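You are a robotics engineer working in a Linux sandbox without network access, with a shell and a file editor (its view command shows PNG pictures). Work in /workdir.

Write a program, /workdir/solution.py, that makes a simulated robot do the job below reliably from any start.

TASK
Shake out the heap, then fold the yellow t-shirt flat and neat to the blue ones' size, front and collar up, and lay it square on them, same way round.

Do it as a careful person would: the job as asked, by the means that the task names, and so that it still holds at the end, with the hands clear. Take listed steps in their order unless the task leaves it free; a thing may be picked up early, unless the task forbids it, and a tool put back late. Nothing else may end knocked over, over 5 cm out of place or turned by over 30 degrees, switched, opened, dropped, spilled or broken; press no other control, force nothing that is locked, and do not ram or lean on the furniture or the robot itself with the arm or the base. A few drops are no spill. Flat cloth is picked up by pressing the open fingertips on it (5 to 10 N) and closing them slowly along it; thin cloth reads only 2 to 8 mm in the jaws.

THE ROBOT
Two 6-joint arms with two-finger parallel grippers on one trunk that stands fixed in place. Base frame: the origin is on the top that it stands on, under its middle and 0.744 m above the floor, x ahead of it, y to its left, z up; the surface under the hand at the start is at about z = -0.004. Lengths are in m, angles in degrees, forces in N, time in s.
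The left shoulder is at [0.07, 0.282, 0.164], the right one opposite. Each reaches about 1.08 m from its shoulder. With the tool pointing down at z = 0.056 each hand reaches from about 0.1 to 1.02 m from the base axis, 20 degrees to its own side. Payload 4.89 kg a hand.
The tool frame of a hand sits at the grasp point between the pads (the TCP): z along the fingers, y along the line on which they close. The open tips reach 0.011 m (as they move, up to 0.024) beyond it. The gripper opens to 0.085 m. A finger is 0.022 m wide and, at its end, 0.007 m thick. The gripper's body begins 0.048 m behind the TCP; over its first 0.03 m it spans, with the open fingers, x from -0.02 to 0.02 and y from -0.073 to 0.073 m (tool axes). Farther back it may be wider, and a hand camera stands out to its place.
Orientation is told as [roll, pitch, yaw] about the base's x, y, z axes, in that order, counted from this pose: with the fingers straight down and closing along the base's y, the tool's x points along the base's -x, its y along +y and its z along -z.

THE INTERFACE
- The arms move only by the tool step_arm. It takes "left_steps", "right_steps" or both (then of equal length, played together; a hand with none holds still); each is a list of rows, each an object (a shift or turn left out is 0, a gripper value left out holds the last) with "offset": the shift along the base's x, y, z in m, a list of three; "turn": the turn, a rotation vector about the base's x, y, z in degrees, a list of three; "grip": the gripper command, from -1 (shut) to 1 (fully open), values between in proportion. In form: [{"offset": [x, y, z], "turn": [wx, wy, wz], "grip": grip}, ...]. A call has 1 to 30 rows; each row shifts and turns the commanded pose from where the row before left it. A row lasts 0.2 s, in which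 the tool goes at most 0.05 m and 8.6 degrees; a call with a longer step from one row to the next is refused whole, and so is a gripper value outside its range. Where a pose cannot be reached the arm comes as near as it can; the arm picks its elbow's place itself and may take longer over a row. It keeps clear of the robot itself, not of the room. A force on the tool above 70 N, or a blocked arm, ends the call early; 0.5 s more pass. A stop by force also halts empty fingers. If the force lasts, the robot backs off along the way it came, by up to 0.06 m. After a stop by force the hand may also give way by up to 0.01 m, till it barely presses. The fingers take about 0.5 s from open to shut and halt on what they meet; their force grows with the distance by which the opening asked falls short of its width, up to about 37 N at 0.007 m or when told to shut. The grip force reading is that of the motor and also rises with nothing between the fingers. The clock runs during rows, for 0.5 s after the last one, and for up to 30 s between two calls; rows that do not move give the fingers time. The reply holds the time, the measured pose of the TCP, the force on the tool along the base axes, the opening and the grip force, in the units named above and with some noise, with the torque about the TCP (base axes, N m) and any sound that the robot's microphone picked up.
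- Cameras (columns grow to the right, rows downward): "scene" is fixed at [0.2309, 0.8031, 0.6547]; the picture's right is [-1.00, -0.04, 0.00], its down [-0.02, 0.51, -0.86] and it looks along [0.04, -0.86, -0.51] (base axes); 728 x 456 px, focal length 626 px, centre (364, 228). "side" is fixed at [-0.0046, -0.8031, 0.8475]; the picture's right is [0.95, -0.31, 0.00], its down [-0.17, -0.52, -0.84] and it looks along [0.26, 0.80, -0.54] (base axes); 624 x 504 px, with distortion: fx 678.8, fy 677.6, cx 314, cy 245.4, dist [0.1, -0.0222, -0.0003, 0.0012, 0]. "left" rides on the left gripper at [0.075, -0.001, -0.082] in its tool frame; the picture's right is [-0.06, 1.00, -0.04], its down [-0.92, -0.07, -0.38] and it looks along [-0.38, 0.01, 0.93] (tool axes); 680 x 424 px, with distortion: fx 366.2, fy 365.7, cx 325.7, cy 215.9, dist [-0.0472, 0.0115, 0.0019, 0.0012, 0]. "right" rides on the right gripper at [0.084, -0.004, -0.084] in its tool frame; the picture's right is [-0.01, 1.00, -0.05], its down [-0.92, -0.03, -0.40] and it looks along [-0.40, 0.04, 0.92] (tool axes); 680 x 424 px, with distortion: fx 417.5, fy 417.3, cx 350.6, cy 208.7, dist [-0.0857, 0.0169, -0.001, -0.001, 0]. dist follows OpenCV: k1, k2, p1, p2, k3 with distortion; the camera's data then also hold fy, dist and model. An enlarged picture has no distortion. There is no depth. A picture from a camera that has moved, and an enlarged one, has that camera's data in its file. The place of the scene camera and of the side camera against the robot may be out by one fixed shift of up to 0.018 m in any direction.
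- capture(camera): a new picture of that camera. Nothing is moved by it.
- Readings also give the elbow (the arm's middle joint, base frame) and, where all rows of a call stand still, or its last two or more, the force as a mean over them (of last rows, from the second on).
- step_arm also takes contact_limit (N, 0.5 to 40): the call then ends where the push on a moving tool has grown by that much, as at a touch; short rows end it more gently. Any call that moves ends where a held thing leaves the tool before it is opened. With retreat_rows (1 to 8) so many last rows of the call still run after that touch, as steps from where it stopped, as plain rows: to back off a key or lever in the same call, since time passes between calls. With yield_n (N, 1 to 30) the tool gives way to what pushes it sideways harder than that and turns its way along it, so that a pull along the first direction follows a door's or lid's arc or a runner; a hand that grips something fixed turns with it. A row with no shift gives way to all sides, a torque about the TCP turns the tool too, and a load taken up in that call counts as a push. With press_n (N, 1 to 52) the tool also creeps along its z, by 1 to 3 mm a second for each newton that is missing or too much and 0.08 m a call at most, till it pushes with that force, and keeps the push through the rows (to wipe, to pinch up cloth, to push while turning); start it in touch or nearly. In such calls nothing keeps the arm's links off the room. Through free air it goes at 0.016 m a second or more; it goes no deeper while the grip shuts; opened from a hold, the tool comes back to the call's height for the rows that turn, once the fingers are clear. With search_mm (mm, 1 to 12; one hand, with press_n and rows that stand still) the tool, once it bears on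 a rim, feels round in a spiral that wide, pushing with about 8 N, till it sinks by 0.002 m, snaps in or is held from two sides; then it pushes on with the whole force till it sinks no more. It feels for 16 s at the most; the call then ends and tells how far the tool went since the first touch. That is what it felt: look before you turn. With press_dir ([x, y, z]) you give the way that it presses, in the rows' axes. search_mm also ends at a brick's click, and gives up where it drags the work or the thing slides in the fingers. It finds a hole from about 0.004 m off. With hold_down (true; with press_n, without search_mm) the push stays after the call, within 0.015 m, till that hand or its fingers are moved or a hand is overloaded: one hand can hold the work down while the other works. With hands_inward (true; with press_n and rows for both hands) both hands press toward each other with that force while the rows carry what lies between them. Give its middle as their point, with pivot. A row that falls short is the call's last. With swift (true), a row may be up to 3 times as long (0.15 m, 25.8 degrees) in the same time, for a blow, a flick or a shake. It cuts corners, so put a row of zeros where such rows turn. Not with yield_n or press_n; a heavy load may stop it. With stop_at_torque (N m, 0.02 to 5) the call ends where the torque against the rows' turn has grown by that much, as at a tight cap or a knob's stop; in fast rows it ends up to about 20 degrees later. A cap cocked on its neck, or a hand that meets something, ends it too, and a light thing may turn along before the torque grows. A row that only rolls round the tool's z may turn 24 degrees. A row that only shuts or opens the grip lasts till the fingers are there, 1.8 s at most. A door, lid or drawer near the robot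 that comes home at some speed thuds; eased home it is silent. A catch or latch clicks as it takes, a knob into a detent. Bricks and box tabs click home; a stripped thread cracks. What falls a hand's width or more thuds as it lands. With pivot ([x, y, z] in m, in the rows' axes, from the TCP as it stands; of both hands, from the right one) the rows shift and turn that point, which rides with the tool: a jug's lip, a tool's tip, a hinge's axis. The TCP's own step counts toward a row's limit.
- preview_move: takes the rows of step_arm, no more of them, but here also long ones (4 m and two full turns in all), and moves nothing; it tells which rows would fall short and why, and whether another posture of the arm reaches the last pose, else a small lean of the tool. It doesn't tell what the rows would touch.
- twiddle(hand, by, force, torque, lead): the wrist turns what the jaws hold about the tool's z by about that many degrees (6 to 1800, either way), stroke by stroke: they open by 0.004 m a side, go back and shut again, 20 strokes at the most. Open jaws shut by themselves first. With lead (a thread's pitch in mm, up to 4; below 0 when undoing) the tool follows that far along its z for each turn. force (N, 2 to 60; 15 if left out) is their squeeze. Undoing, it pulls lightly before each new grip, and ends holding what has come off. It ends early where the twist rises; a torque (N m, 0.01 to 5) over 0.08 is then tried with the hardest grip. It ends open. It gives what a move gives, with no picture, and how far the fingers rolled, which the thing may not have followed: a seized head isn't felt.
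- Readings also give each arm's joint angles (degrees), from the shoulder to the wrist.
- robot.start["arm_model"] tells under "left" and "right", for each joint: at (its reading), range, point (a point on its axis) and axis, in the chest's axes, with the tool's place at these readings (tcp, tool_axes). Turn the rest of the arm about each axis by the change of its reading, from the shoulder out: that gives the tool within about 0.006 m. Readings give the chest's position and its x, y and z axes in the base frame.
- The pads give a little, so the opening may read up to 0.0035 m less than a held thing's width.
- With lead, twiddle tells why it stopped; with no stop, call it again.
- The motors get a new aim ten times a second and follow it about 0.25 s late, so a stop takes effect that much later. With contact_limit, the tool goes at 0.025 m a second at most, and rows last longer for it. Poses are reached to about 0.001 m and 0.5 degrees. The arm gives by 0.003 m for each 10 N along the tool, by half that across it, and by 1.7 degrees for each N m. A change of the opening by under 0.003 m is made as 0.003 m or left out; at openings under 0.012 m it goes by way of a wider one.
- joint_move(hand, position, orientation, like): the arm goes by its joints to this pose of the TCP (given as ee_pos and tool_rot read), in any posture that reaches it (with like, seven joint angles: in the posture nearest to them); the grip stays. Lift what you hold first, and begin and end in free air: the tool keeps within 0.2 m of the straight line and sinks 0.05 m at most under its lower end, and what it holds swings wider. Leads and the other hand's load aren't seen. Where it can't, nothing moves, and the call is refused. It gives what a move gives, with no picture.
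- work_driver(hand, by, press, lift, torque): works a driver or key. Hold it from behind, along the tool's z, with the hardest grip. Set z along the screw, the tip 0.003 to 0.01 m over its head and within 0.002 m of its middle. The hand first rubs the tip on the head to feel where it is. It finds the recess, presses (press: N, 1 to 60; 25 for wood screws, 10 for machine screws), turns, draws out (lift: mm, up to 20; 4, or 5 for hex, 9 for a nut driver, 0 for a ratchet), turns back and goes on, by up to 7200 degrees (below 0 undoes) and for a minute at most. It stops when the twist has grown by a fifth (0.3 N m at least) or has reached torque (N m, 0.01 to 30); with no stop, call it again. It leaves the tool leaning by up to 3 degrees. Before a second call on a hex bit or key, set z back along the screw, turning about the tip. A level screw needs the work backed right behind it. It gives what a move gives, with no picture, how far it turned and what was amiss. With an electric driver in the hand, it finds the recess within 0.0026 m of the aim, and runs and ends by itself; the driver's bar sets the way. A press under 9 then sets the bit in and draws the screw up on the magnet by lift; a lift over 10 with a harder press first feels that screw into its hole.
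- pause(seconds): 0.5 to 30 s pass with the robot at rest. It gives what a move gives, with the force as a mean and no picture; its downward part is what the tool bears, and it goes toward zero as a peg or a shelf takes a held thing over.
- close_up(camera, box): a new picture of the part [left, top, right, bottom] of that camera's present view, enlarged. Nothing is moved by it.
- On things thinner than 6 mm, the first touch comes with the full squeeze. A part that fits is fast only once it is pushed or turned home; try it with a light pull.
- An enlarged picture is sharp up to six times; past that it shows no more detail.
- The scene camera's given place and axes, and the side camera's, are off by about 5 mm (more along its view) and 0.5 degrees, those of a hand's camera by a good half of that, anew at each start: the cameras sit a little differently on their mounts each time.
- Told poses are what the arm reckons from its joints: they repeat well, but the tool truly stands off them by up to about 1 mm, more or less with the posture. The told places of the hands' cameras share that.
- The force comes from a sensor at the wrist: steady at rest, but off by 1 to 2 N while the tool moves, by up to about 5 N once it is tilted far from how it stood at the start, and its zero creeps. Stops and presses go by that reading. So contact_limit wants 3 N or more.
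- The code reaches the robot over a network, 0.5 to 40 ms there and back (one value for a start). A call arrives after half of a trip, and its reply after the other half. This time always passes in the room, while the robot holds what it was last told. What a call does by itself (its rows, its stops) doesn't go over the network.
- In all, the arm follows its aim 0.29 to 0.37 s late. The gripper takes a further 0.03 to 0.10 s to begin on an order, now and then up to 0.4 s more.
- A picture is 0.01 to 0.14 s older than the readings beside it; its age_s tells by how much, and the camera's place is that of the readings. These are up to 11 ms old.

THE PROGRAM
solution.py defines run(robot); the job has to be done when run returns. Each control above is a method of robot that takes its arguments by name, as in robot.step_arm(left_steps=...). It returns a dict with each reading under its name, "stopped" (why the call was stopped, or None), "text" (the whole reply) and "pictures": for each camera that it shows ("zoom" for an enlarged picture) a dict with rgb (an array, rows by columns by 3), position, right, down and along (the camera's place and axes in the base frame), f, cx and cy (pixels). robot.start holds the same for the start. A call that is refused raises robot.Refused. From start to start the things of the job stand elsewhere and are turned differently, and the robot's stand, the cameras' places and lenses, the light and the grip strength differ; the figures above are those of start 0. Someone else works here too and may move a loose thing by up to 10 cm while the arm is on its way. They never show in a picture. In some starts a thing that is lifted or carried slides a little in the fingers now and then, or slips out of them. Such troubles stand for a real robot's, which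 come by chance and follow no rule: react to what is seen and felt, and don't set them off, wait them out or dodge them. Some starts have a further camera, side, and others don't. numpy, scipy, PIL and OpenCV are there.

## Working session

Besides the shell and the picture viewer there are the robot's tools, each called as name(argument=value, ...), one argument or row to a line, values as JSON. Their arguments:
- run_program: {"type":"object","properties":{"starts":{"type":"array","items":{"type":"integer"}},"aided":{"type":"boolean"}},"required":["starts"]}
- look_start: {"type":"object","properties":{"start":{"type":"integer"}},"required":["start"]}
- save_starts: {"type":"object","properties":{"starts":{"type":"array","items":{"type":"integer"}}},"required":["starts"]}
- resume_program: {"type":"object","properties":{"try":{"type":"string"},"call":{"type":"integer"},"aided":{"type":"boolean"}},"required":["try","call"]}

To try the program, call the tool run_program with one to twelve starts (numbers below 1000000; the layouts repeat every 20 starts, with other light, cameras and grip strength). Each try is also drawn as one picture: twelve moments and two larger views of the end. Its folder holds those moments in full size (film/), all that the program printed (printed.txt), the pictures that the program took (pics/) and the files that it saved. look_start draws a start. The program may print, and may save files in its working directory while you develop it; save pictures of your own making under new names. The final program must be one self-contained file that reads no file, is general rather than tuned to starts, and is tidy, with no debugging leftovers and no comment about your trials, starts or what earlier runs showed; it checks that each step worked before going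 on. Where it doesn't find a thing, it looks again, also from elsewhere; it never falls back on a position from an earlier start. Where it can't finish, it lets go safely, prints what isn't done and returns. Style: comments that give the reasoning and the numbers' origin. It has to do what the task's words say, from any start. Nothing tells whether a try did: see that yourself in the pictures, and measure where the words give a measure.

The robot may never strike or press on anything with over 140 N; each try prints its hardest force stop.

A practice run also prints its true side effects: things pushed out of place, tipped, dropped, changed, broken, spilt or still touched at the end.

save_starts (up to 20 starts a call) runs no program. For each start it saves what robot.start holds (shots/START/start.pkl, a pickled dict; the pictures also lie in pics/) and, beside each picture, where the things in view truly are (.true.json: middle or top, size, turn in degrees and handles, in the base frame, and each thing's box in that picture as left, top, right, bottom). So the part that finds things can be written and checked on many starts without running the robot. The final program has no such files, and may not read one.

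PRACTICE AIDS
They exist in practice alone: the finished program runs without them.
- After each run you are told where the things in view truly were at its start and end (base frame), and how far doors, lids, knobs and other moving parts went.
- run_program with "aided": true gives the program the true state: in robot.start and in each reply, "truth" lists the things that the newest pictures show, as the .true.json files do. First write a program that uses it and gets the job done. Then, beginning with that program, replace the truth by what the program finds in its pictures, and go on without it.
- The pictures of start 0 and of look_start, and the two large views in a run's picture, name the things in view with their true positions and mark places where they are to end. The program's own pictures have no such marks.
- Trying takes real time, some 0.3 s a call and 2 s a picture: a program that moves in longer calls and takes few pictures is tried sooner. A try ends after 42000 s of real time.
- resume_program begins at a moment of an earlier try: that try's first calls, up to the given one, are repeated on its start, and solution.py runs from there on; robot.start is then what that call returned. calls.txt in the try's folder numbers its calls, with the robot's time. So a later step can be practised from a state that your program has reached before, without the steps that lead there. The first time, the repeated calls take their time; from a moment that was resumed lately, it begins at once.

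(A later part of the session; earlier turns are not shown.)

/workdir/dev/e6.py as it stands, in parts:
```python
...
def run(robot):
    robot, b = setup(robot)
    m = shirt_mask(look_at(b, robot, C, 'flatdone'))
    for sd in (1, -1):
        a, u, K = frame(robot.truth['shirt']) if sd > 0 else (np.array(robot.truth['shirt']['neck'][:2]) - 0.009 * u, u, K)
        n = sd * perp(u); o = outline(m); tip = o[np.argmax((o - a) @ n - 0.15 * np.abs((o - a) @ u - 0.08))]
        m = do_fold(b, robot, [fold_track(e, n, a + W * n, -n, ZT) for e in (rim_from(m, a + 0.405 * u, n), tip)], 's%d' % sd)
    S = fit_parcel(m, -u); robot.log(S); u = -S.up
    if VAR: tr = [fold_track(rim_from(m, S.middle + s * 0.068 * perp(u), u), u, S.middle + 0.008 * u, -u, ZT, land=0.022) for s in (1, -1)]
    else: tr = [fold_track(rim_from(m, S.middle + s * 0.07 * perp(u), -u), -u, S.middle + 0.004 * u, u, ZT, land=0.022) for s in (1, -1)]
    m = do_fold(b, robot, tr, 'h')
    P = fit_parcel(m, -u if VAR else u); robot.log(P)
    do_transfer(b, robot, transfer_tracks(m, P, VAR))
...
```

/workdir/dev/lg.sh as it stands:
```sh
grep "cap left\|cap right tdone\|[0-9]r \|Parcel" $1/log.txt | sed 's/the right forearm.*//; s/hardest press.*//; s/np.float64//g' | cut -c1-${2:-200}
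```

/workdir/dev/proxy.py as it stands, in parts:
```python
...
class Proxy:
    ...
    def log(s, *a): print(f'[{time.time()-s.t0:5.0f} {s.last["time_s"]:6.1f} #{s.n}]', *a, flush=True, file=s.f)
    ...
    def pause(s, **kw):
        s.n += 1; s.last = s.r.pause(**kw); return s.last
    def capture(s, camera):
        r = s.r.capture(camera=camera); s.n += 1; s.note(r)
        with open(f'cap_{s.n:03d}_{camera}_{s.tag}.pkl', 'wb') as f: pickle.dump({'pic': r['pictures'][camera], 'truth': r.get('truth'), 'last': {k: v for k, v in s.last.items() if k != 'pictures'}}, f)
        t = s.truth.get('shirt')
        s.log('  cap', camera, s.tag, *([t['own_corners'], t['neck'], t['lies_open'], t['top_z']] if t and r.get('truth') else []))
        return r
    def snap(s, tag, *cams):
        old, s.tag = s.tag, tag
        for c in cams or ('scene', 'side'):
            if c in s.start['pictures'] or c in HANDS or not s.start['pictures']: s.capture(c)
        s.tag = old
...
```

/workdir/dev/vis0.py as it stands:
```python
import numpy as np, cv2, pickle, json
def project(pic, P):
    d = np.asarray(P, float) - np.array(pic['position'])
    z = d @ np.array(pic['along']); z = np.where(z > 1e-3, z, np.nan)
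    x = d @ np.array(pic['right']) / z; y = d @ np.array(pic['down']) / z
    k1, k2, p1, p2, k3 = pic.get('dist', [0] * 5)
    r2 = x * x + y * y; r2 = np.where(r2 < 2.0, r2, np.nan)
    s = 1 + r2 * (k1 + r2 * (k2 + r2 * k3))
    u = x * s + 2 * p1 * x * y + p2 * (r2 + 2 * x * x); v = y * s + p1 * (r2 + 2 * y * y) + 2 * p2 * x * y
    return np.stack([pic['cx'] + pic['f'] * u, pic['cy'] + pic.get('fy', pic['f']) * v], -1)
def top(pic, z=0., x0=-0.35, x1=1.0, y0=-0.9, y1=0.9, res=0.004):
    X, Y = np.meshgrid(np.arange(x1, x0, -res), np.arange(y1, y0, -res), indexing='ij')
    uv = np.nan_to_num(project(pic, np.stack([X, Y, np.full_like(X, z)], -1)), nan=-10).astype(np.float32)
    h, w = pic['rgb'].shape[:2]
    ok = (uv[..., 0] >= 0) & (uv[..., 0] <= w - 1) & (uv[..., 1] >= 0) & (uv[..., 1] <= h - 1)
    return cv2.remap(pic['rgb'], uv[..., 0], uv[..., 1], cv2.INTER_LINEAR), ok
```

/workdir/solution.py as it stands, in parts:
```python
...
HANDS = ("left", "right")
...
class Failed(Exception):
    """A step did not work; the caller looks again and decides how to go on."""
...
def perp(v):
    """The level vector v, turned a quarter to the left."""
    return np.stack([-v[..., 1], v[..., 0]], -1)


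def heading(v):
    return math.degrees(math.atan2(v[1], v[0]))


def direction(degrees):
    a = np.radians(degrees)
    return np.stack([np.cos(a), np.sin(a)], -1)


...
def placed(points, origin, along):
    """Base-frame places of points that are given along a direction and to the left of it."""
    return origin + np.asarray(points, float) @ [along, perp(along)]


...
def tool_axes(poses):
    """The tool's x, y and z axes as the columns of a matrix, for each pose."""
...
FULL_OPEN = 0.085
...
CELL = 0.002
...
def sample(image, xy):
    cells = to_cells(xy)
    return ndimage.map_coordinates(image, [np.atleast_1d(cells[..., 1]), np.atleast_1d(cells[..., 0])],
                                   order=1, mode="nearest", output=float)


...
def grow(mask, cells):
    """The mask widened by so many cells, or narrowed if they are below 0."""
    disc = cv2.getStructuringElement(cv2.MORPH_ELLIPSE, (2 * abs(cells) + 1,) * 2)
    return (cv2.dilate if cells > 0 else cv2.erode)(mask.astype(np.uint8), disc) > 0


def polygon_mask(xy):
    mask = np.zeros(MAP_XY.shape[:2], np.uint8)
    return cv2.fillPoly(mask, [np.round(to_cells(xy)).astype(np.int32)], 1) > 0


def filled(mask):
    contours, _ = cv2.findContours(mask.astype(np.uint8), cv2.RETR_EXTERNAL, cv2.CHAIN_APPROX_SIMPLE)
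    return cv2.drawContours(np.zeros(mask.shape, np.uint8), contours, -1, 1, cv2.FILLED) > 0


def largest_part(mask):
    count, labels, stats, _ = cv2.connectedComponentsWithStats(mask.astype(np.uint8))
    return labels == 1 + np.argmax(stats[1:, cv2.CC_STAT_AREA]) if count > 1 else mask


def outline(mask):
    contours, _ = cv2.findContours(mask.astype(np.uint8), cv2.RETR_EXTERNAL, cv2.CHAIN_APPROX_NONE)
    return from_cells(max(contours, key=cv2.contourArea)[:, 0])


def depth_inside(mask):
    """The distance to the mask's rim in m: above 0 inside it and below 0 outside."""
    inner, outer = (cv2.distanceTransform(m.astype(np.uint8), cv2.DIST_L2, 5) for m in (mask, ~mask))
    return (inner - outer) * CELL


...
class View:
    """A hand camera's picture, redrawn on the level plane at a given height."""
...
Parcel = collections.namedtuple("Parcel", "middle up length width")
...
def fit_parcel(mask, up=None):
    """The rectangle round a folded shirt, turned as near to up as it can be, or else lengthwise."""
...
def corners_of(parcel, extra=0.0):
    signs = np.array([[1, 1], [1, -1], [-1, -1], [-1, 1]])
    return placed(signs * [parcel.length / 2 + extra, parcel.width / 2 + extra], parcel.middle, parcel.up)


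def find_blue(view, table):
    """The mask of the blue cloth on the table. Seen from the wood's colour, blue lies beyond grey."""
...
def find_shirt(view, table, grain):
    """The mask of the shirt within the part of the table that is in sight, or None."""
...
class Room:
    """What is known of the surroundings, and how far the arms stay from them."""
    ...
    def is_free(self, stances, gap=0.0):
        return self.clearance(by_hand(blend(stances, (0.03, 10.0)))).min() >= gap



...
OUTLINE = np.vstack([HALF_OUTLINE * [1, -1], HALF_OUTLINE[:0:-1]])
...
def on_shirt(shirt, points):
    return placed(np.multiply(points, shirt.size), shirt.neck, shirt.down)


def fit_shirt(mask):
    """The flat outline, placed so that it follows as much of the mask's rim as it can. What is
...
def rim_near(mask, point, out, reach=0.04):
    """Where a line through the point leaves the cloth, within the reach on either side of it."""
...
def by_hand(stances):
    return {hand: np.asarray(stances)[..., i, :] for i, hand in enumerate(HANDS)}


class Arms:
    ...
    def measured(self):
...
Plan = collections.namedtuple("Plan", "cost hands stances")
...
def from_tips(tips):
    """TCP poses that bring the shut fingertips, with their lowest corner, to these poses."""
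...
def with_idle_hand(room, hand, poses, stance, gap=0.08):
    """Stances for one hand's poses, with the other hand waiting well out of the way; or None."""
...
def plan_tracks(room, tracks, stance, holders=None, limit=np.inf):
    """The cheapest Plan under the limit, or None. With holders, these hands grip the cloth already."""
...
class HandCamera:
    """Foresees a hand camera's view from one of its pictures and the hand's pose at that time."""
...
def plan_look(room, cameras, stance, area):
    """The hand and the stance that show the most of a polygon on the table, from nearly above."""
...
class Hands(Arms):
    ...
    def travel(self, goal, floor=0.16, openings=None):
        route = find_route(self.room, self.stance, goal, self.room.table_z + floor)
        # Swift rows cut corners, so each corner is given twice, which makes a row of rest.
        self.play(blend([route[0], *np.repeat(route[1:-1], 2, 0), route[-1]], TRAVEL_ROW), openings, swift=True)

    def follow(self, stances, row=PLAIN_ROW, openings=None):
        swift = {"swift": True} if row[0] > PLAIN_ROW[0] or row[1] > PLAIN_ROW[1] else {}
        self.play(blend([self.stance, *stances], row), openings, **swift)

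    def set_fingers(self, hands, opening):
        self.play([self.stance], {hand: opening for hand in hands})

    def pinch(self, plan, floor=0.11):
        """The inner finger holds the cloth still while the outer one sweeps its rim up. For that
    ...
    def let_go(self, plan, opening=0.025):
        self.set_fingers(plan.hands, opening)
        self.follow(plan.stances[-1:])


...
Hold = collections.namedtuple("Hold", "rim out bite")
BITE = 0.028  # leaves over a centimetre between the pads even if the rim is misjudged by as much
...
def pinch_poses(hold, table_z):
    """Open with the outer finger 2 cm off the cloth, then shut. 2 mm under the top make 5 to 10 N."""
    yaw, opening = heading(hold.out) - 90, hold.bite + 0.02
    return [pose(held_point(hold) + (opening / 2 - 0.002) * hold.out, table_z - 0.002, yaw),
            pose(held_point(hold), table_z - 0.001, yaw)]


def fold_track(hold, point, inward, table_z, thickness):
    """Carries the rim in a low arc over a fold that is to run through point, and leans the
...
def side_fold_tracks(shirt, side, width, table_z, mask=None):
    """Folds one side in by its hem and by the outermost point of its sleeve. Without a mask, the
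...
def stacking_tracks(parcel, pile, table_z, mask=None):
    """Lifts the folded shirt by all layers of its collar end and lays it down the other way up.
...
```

```bash
cd /workdir && cat > src/70_eyes.py <<'EOF'


# ---------------------------------------------------------------------------- looking round

def hull_of(points, extra):
    """The convex polygon round these points, wider by extra all round."""
    points = cv2.convexHull(np.float32(points)) + extra * direction(np.arange(0, 360, 45))
    return cv2.convexHull(np.float32(points).reshape(-1, 2))[:, 0].astype(float)


class Observer(Hands):
    """Finds the table, the pile and the shirt with the hands' cameras."""

    def __init__(self, robot):
        super().__init__(robot)
        self.cameras = {h: HandCamera(robot.start["pictures"][h], now) for h, now in by_hand(self.stance).items()}
        self.pile = None
        self.shirt_area = None  # points that span the place where the shirt should lie now

    def look(self, points, height=0.004, extra=0.035):
        hand, stance = plan_look(self.room, self.cameras, self.stance, hull_of(points, extra))
        self.travel(stance, 0.12, {hand: FULL_OPEN})
        picture = self.robot.capture(camera=hand)["pictures"][hand]
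        return View(picture, hand, by_hand(self.measured()), self.room.table_z + height)

    def search(self, what, find, expected, height):
        """Looks where a thing is expected, then over the whole table, until a view shows all of it."""
        areas = [[(x, y - 0.15), (x, y + 0.15), (x + 0.3, y)] for y in (0.0, -0.35, 0.35) for x in (0.03, 0.3)]
        for area in areas if expected is None else [expected] + areas:
            found = []
            while len(found) < 3:
                view = self.look(area, height, 0.035 + 0.015 * len(found))
                mask = find(view)
                if mask is None:
                    break
                area = outline(mask)
                if (sample(grow(view.seen, -3).astype(np.float32), area) < 0.5).sum() < 8:
                    return view, mask
                found.append((view, mask))
            if found:
                return max(found, key=lambda sight: sight[1].sum())
        raise Failed(f"{what} is nowhere to be seen")

    def shirt_in(self, view):
        table = self.room.table(0.1) & view.seen
        if self.pile is not None:
            table &= ~grow(find_blue(view, table) & polygon_mask(corners_of(self.pile, 0.03)), 3)
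        return find_shirt(view, table, self.room.grain)

    def pile_in(self, view):
        mask = filled(largest_part(find_blue(view, self.room.table(0.3) & view.seen)))
        return mask if mask.sum() * CELL ** 2 > 0.01 else None  # far more than the blue in the print

    def find_the_shirt(self, height=0.004):
        view, mask = self.search("the yellow shirt", self.shirt_in, self.shirt_area, height)
        self.shirt_area = outline(mask)
        return view, mask
EOF
cat > dev/r45.py <<'EOF'

ZT = -0.0035
PILE = Parcel(np.array([0.468, -0.169]), direction(6.5), 0.214, 0.18)
def setup(robot):
    robot = Proxy(robot)
    robot.last = robot.pause(seconds=0.5); robot.start = dict(robot.last, pictures={h: robot.capture(h)['pictures'][h] for h in HANDS}); robot.start['pictures'].update(scene=1, side=1)
    b = Observer(robot); b.room = Room(direction(-2.5), 0.739); b.room.table_z = ZT; b.room.left_edge = 0.6; b.pile = PILE
    b.room.space = depth_inside(b.room.table() & ~polygon_mask(corners_of(PILE))); b.shirt_area = np.array([[0.33, 0.42], [0.5, 0.45], [0.55, 0], [0.38, 0]])
    return robot, b
def do_fold(b, robot, tr, tag):
    plan = plan_tracks(b.room, tr, b.stance); robot.log(tag, plan.cost, plan.hands)
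    b.pinch(plan); robot.snap(tag + 'shut', *plan.hands)
    b.follow(plan.stances[3:-1], (0.04, 12)); robot.snap(tag + 'over', *plan.hands, 'side')
    b.let_go(plan); robot.tag = tag + 'done'
    return b.find_the_shirt(0.012)
def do_transfer(b, robot, tr):
    plan = plan_tracks(b.room, tr, b.stance); robot.log('t', plan.cost, plan.hands)
    b.pinch(plan); robot.snap('tshut', *plan.hands)
    b.follow([*plan.stances[3:6], plan.stances[5]], (0.048, 12)); robot.snap('thang', 'side', 'scene')
    b.follow(plan.stances[6:8], (0.03, 8.3)); robot.snap('tmid', 'side', 'scene')
    b.follow(plan.stances[8:-1], (0.03, 8.3)); robot.snap('tover', 'side', 'scene'); b.let_go(plan, 0.03)
    robot.tag = 'tdone'; v = b.look(corners_of(PILE), 0.055); robot.snap('end', 'side', 'scene'); robot.close_up(camera=v.hand, box=[170, 50, 510, 350])
EOF
cat >> dev/proxy.py <<'EOF'
    def close_up(s, camera, box):
        r = s.r.close_up(camera=camera, box=box); s.n += 1
        with open(f'cap_{s.n:03d}_{camera}_zoom{s.tag}.pkl', 'wb') as f: pickle.dump({'pic': r['pictures']['zoom'], 'truth': r.get('truth'), 'last': {k: v for k, v in s.last.items() if k != 'pictures'}}, f)
        s.log('  zoom', camera, box, r['pictures']['zoom']['rgb'].shape)
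        return r
EOF
cat > dev/e8.py <<'EOF'
def run(robot):
    robot, b = setup(robot); robot.tag = 'sdone'
    v, m = b.find_the_shirt(0.008); robot.close_up(camera=v.hand, box=[100, 0, 580, 400])
    S = fit_parcel(m, direction(100)); robot.log(S)
    hold = Hold(rim_near(m, S.middle - S.length / 2 * S.up, -S.up), -S.up, BITE)
    v, m = do_fold(b, robot, [fold_track(hold, S.middle + 0.005 * S.up, S.up, ZT, 0.022)], 'h')
    P = fit_parcel(m, S.up); robot.log(P)
    global end_holds
    end_holds = lambda P, out, bite, m: [Hold(P.middle + P.length / 2 * out, out, bite)]
    do_transfer(b, robot, stacking_tracks(P, PILE, ZT, m))
EOF
cat src/*.py dev/proxy.py dev/r45.py dev/e8.py > solution.py; python3 -c "exec(open('solution.py').read())"
```

```text
(no output)
```

resume_program(
  try="009_start45",
  call=103,
  aided=true,
)

```text
start 45: the program ran to its end; ended at 158 s after 37 calls; force stops 0; side effects: pressed on wall utility with the arm or base; picture: runs/012_start45/film.png
truly, at the start (base frame, m): yellow t-shirt middle [0.276, 0.149, 0.027], its own corners (two of the hem, then the upper outer ends) [[0.243, 0.142, 0.005], [0.267, 0.132, -0.002], [0.322, 0.056, -0.002], [0.262, 0.252, -0.002]], the middle of its top edge [0.321, 0.161, -0.002], 22% lying open; folded blue t-shirt middle [0.476, -0.171, 0.027]; folded blue t-shirt middle [0.469, -0.167, 0.007]
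truly, at the end (base frame, m): yellow t-shirt middle [0.404, -0.083, 0.03], its own corners (two of the hem, then the upper outer ends) [[0.534, -0.168, 0.045], [0.538, -0.142, 0.059], [0.449, -0.04, 0.012], [0.406, -0.036, 0.013]], the middle of its top edge [0.411, 0.061, -0.002], 31% lying open; folded blue t-shirt middle [0.476, -0.172, 0.026]; folded blue t-shirt middle [0.469, -0.167, 0.006]
```

```bash
cd /workdir && sed 's/the right forearm.*//; s/hardest press.*//; s/np.float64//g' runs/012*/log.txt | grep -v "cap s" | cut -c1-190; python3 dev/caps.py 4 480 runs/012*/*{sdone,hover,hdone,thang,tdone}.pkl
```

```text
[    1  123.0 #2]   cap left  [[0.484, -0.011, 0.01], [0.449, -0.019, 0.01], [0.473, 0.317, 0.018], [0.441, 0.303, 0.013]] [0.394, 0.393, -0.002] 0.46 0.033
[    2  123.0 #3]   cap right  [[0.484, -0.011, 0.01], [0.449, -0.019, 0.01], [0.473, 0.317, 0.018], [0.441, 0.303, 0.013]] [0.394, 0.393, -0.002] 0.46 0.033
[    3  124.5 #4]   2r swift=True l:[0.4771,0.2506,0.4516] F[-0.7,-0.6,-1.1] o85.0 r:[0.381,-0.0368,0.2501] F[0.0,0.2,-0.2] o25.0 
[    3  124.5 #5]   cap left sdone [[0.484, -0.011, 0.01], [0.449, -0.019, 0.01], [0.473, 0.317, 0.018], [0.441, 0.303, 0.013]] [0.394, 0.393, -0.002] 0.46 0.033
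[    5  124.5 #6]   zoom left [100, 0, 580, 400] (423, 680, 3)
[    5  124.5 #6] Parcel(middle=array([0.43187703, 0.18686375]), up=array([-0.16504761,  0.9862856 ]), length=(0.4212031597490756), width=(0.1630830595985267))
[    5  124.5 #6] h 0.0 ('left',)
[    7  127.4 #7]   7r swift=True l:[0.4662,-0.0147,0.0786] F[-0.3,-0.5,0.1] o48.4 r:[0.1965,-0.0449,0.2497] F[0.6,0.7,-0.6] o25.0 
[   15  128.6 #8]   3r l:[0.4669,-0.0152,0.0212] F[-1.0,0.0,6.6] o48.8 r:[0.1966,-0.0449,0.2497] F[0.9,0.8,-0.7] o25.0 
[   30  130.1 #9]   4r l:[0.4632,0.0051,0.0243] F[-0.1,-3.5,9.2] o3.1 r:[0.1965,-0.0448,0.2497] F[0.7,0.5,-0.6] o25.0 
[   31  130.1 #10]   cap left hshut [[0.473, 0.008, 0.013], [0.453, -0.02, 0.009], [0.473, 0.309, 0.018], [0.441, 0.296, 0.013]] [0.395, 0.389, -0.002] 0.45 0.034
[   64  133.8 #11]   15r swift=True l:[0.3998,0.3809,0.0411] F[-0.6,-1.5,-0.3] o3.1 r:[0.1966,-0.0448,0.2497] F[0.9,0.7,-0.6] o25.0 
[   65  133.8 #12]   cap left hover [[0.41, 0.375, 0.032], [0.4, 0.356, 0.039], [0.475, 0.319, 0.012], [0.44, 0.299, 0.011]] [0.395, 0.39, -0.002] 0.23 0.06
[   76  134.9 #14]   1r l:[0.3997,0.3809,0.0411] F[-0.8,-1.5,0.0] o25.4 r:[0.1965,-0.0449,0.2497] F[0.7,0.7,-0.5] o25.0 
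[   85  136.0 #15]   2r l:[0.395,0.4087,0.0892] F[-0.7,-1.2,-0.5] o25.4 r:[0.1966,-0.0449,0.2497] F[0.7,0.5,-0.5] o25.0 
[   91  138.1 #16]   6r swift=True l:[0.4712,0.2136,0.4522] F[-0.5,-0.1,-1.2] o85.0 r:[0.197,-0.0449,0.2497] F[0.5,0.9,-0.8] o25.0 
[   92  138.1 #17]   cap left hdone [[0.414, 0.382, 0.005], [0.391, 0.364, 0.038], [0.476, 0.318, 0.012], [0.44, 0.298, 0.011]] [0.395, 0.39, -0.002] 0.24 0.06
[   92  138.1 #17] Parcel(middle=array([0.41527872, 0.28391999]), up=array([-0.10452846,  0.9945219 ]), length=(0.21397598324181782), width=(0.16063986609382086))
[   92  138.1 #17] t 3.3698224852071 ('right',)
[   96  143.2 #18]   18r swift=True l:[0.0598,0.1206,0.3994] F[-0.2,-0.3,-0.4] o85.0 r:[0.4056,0.3727,0.0788] F[0.0,0.5,0.2] o75.7 
[  107  144.5 #19]   3r l:[0.0599,0.1204,0.3994] F[-0.3,-0.3,-0.2] o85.0 r:[0.4056,0.3727,0.0225] F[-0.2,-0.2,5.8] o76.4 
[  131  146.0 #20]   4r l:[0.0598,0.1203,0.3994] F[-0.1,-0.3,-0.3] o85.0 r:[0.4098,0.3406,0.0301] F[-0.5,3.5,18.4] o5.9 
[  132  146.0 #21]   cap right tshut [[0.415, 0.351, 0.005], [0.402, 0.34, 0.033], [0.479, 0.319, 0.011], [0.44, 0.3, 0.008]] [0.398, 0.389, -0.002] 0.23 0.059
[  188  150.1 #22]   17r swift=True l:[0.0599,0.1204,0.3994] F[-0.2,-0.3,-0.1] o85.0 r:[0.3403,-0.1829,0.2495] F[0.1,0.7,-0.9] o4.7 
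[  218  151.8 #25]   5r l:[0.0601,0.1205,0.3994] F[-0.3,-0.3,-0.2] o85.0 r:[0.4515,-0.1702,0.1778] F[0.0,0.5,0.5] o4.3 
[  255  153.9 #28]   7r l:[0.0599,0.1204,0.3994] F[-0.3,-0.4,-0.4] o85.0 r:[0.5264,-0.1668,0.0791] F[-0.3,1.1,1.1] o4.3 
[  270  155.1 #31]   1r l:[0.0599,0.1205,0.3994] F[-0.4,-0.3,-0.1] o85.0 r:[0.5264,-0.1668,0.079] F[-0.2,0.8,0.9] o30.4 
[  276  156.1 #32]   2r l:[0.0599,0.1205,0.3994] F[0.0,-0.4,-0.1] o85.0 r:[0.54,-0.1743,0.1362] F[0.1,0.6,0.8] o30.4 
[  277  157.4 #33]   3r swift=True l:[0.0597,0.1205,0.3993] F[0.2,-0.3,-0.3] o85.0 r:[0.4629,-0.1265,0.3699] F[-0.2,0.1,-0.2] o85.0 
[  278  157.4 #34]   cap right tdone [[0.534, -0.168, 0.045], [0.538, -0.142, 0.059], [0.449, -0.04, 0.012], [0.406, -0.036, 0.013]] [0.411, 0.061, -0.002] 0.31 0.099
[  279  157.4 #37]   zoom right [170, 50, 510, 350] (423, 680, 3)
```

View /workdir/my/m.png

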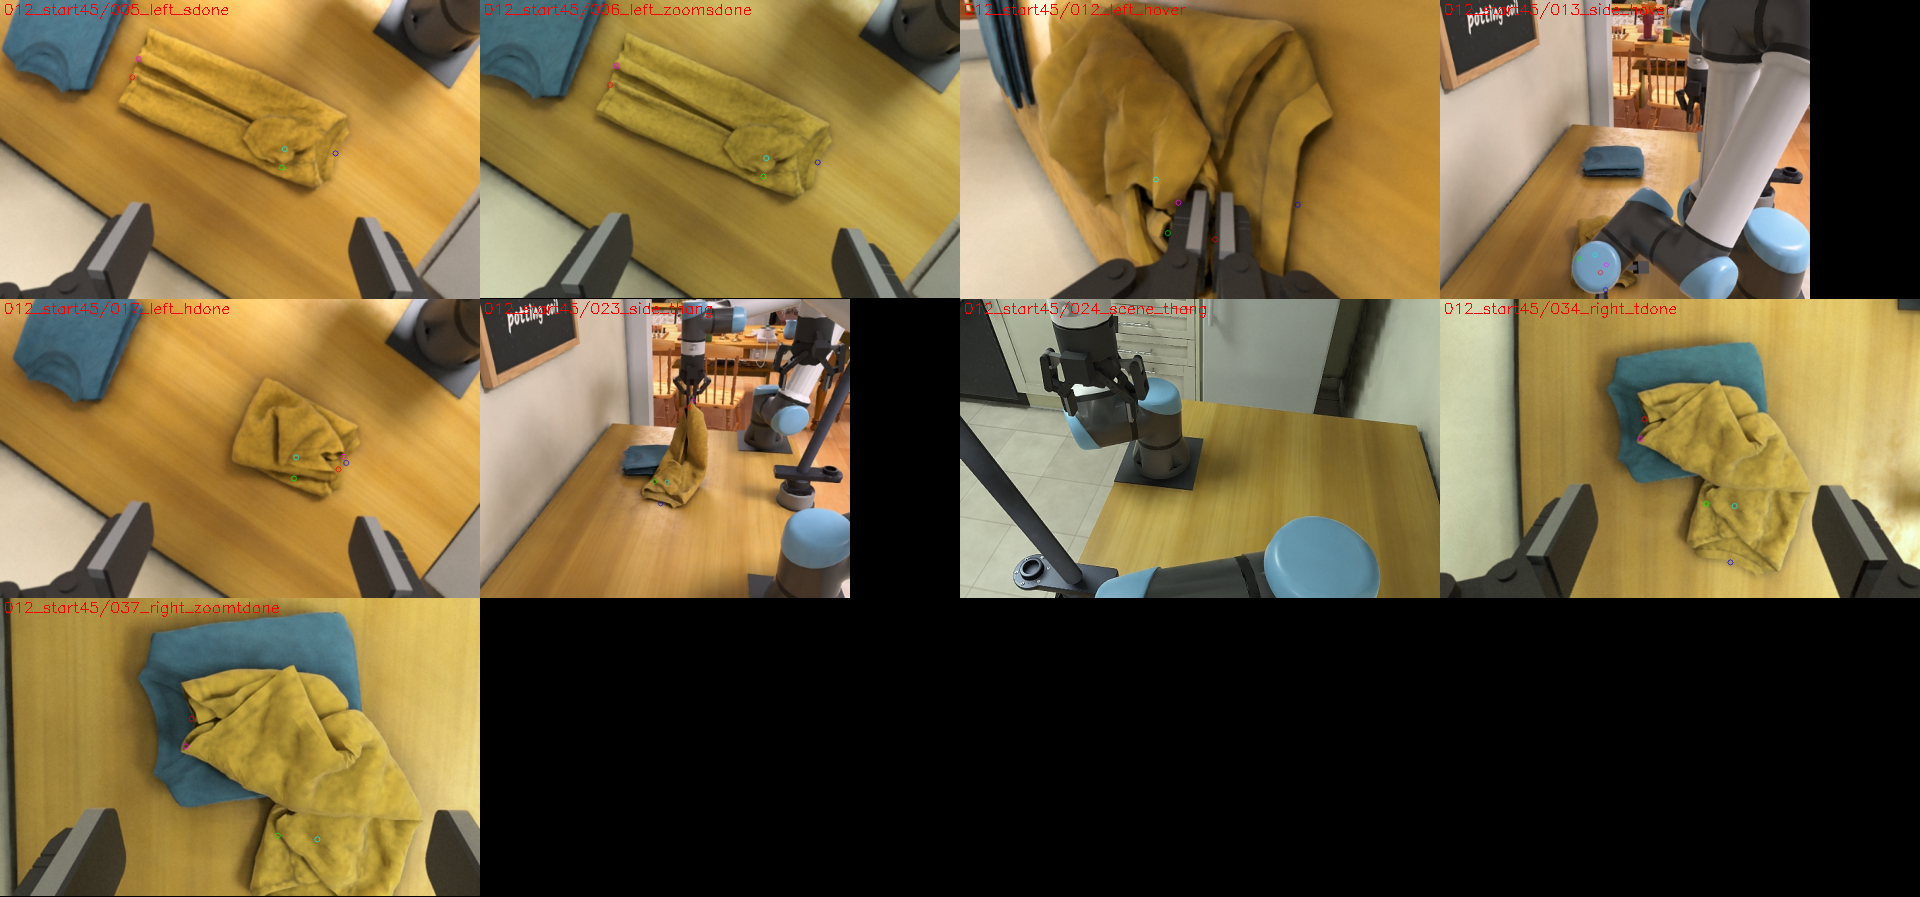

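```bash
cd /workdir && cat > dev/e9.py <<'EOF'
def run(robot):
    robot, b = setup(robot); robot.tag = 'flatdone'; b.shirt_area = placed(OUTLINE, np.array([0.4, 0.42]), direction(280))
    v, m = b.find_the_shirt(); S = fit_shirt(m); robot.log(S[:3], S.matched.sum()); n = perp(S.down)
    def mk(hand, tips, w):
        poses = from_tips(np.array(tips)); poses[0, 2] += w / 2 * abs(tool_axes(poses[0])[2, 1])
        poses = np.vstack([poses[:1], poses, poses[-1:]]); poses[[0, -1], 2] += 0.05
        return Plan(0, (hand,), with_idle_hand(b.room, hand, poses, b.stance))
    for k, (at, out, lean, yaw) in enumerate((((0.422, 0.08), S.down, 20, 0), ((0.422, 0.0), S.down, 35, 0), ((0.422, -0.08), S.down, 0, 30), ((0.33, 0.155), n, -10, 0), ((0.24, 0.155), n, -20, 0))):
        h = Hold(rim_near(m, on_shirt(S, at), out), direction(heading(out) + yaw), BITE)
        t = pinch_poses(h, ZT); t += [t[1] + [0, 0, 0.035, 0, 0, 0], t[1] + [0, 0, 0.012, 0, 0, 0]]; t = np.array(t); t[:, 4:] = lean * out
        plan = mk('left', t, 0.048); robot.log('trial', lean, yaw, b.room.is_free(plan.stances))
        b.pinch(plan, 0.07); robot.snap(f'p{k}shut', 'left')
        try: b.follow(plan.stances[3:-1])
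        except Failed as e: robot.log(e)
        b.let_go(plan)
    v, m = b.find_the_shirt(); S = fit_shirt(m)
    for side, order in ((-1, 1), (1, -1)):
        for t in side_fold_tracks(S, side, 0.178, ZT, m)[::order]:
            t[:, 4:] = 0; plan = plan_tracks(b.room, [t], b.stance)
            b.pinch(plan); b.follow(plan.stances[3:-1], (0.045, 8)); b.set_fingers(plan.hands, 0.025)
            i = HANDS.index(plan.hands[0]); s1 = b.stance.copy(); s1[i, :2] -= 0.03 * side * perp(S.down); s1[i, 2] += 0.003; s2 = s1.copy(); s2[i, 2] += 0.045
            b.follow([s1, s1, s2])
        robot.tag = 'sidedone'; v, m = b.find_the_shirt()
EOF
cat src/*.py dev/proxy.py dev/r45.py dev/e9.py > solution.py; python3 -c "exec(open('solution.py').read())"
```

```text
(no output)
```

resume_program(
  try="008_start45",
  call=72,
  aided=true,
)

```text
start 45: the program ran to its end; ended at 178 s after 70 calls; force stops 0; side effects: pressed on wall utility with the arm or base; picture: runs/013_start45/film.png
truly, at the start (base frame, m): yellow t-shirt middle [0.276, 0.149, 0.027], its own corners (two of the hem, then the upper outer ends) [[0.243, 0.142, 0.005], [0.267, 0.132, -0.002], [0.322, 0.056, -0.002], [0.262, 0.252, -0.002]], the middle of its top edge [0.321, 0.161, -0.002], 22% lying open; folded blue t-shirt middle [0.476, -0.171, 0.027]; folded blue t-shirt middle [0.469, -0.167, 0.007]
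truly, at the end (base frame, m): yellow t-shirt middle [0.427, 0.204, 0.006], its own corners (two of the hem, then the upper outer ends) [[0.538, -0.007, 0.012], [0.438, 0.003, 0.012], [0.438, 0.297, 0.008], [0.459, 0.285, 0.026]], the middle of its top edge [0.406, 0.398, -0.001], 56% lying open
```

```bash
cd /workdir && sed 's/the right forearm.*//; s/hardest press.*//; s/np.float64//g' runs/013*/log.txt | grep -A5 "trial" | grep -v "cap\|swift\|--" | cut -c1-95; python3 dev/caps.py 4 480 runs/013*/*{shut,done}.pkl
```

```text
[    5   95.0 #5] trial 20 0 True
[    8   98.7 #7]   3r l:[0.5385,0.0048,0.0283] F[-0.8,0.0,0.0] o48.4 r:[0.2526,-0.1895,0.2499]
[   19  100.2 #8]   4r l:[0.5348,0.0259,0.0238] F[-0.9,-1.6,4.3] o1.6 r:[0.2526,-0.1894,0.2499]
[   27  101.3 #10]   2r l:[0.5353,0.0267,0.0332] F[-0.9,-0.2,-0.5] o1.6 r:[0.2526,-0.1894,0.249
[   37  103.5 #12] trial 35 0 True
[   40  105.8 #14]   3r l:[0.4616,-0.0148,0.0331] F[-1.8,0.0,0.0] o47.6 r:[0.1621,-0.1381,0.249
[   49  107.3 #15]   4r l:[0.4583,0.006,0.0212] F[-1.2,-2.0,1.9] o0.0 r:[0.1621,-0.138,0.25] F[
[   56  108.4 #17]   2r l:[0.4582,0.0071,0.0324] F[-1.5,-0.5,-0.7] o0.0 r:[0.1621,-0.138,0.25] 
[   61  110.8 #19] trial 0 30 True
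[   66  113.3 #21]   3r l:[0.38,-0.0135,0.0207] F[-0.7,-0.4,2.9] o48.0 r:[0.1621,-0.1381,0.25] 
[   77  114.8 #22]   4r l:[0.3661,0.0027,0.0232] F[1.7,-1.9,7.5] o2.7 r:[0.1621,-0.138,0.25] F[
[   85  115.9 #24]   2r l:[0.3653,0.004,0.0324] F[-0.1,0.0,0.1] o2.7 r:[0.1621,-0.138,0.25] F[0
[   96  118.0 #26] trial -10 0 True
[  100  120.9 #28]   3r l:[0.5927,0.1102,0.0251] F[0.5,-0.4,2.8] o48.0 r:[0.1621,-0.1381,0.25] 
[  109  122.4 #29]   4r l:[0.5717,0.1062,0.0236] F[1.7,0.5,7.3] o2.0 r:[0.1621,-0.138,0.25] F[0
[  118  123.5 #31]   2r l:[0.5704,0.106,0.0332] F[0.0,-0.6,1.2] o2.0 r:[0.1621,-0.138,0.25] F[0
[  130  125.7 #33] trial -20 0 True
[  134  127.8 #35]   3r l:[0.5703,0.1965,0.0291] F[-0.9,-0.2,2.8] o48.0 r:[0.1621,-0.1381,0.25]
[  145  129.3 #36]   4r l:[0.5493,0.1925,0.0238] F[1.8,0.0,7.8] o2.3 r:[0.1621,-0.1381,0.25] F[
[  155  130.4 #38]   2r l:[0.5485,0.1928,0.0329] F[-0.3,-0.6,0.7] o2.3 r:[0.162,-0.138,0.25] F[
```

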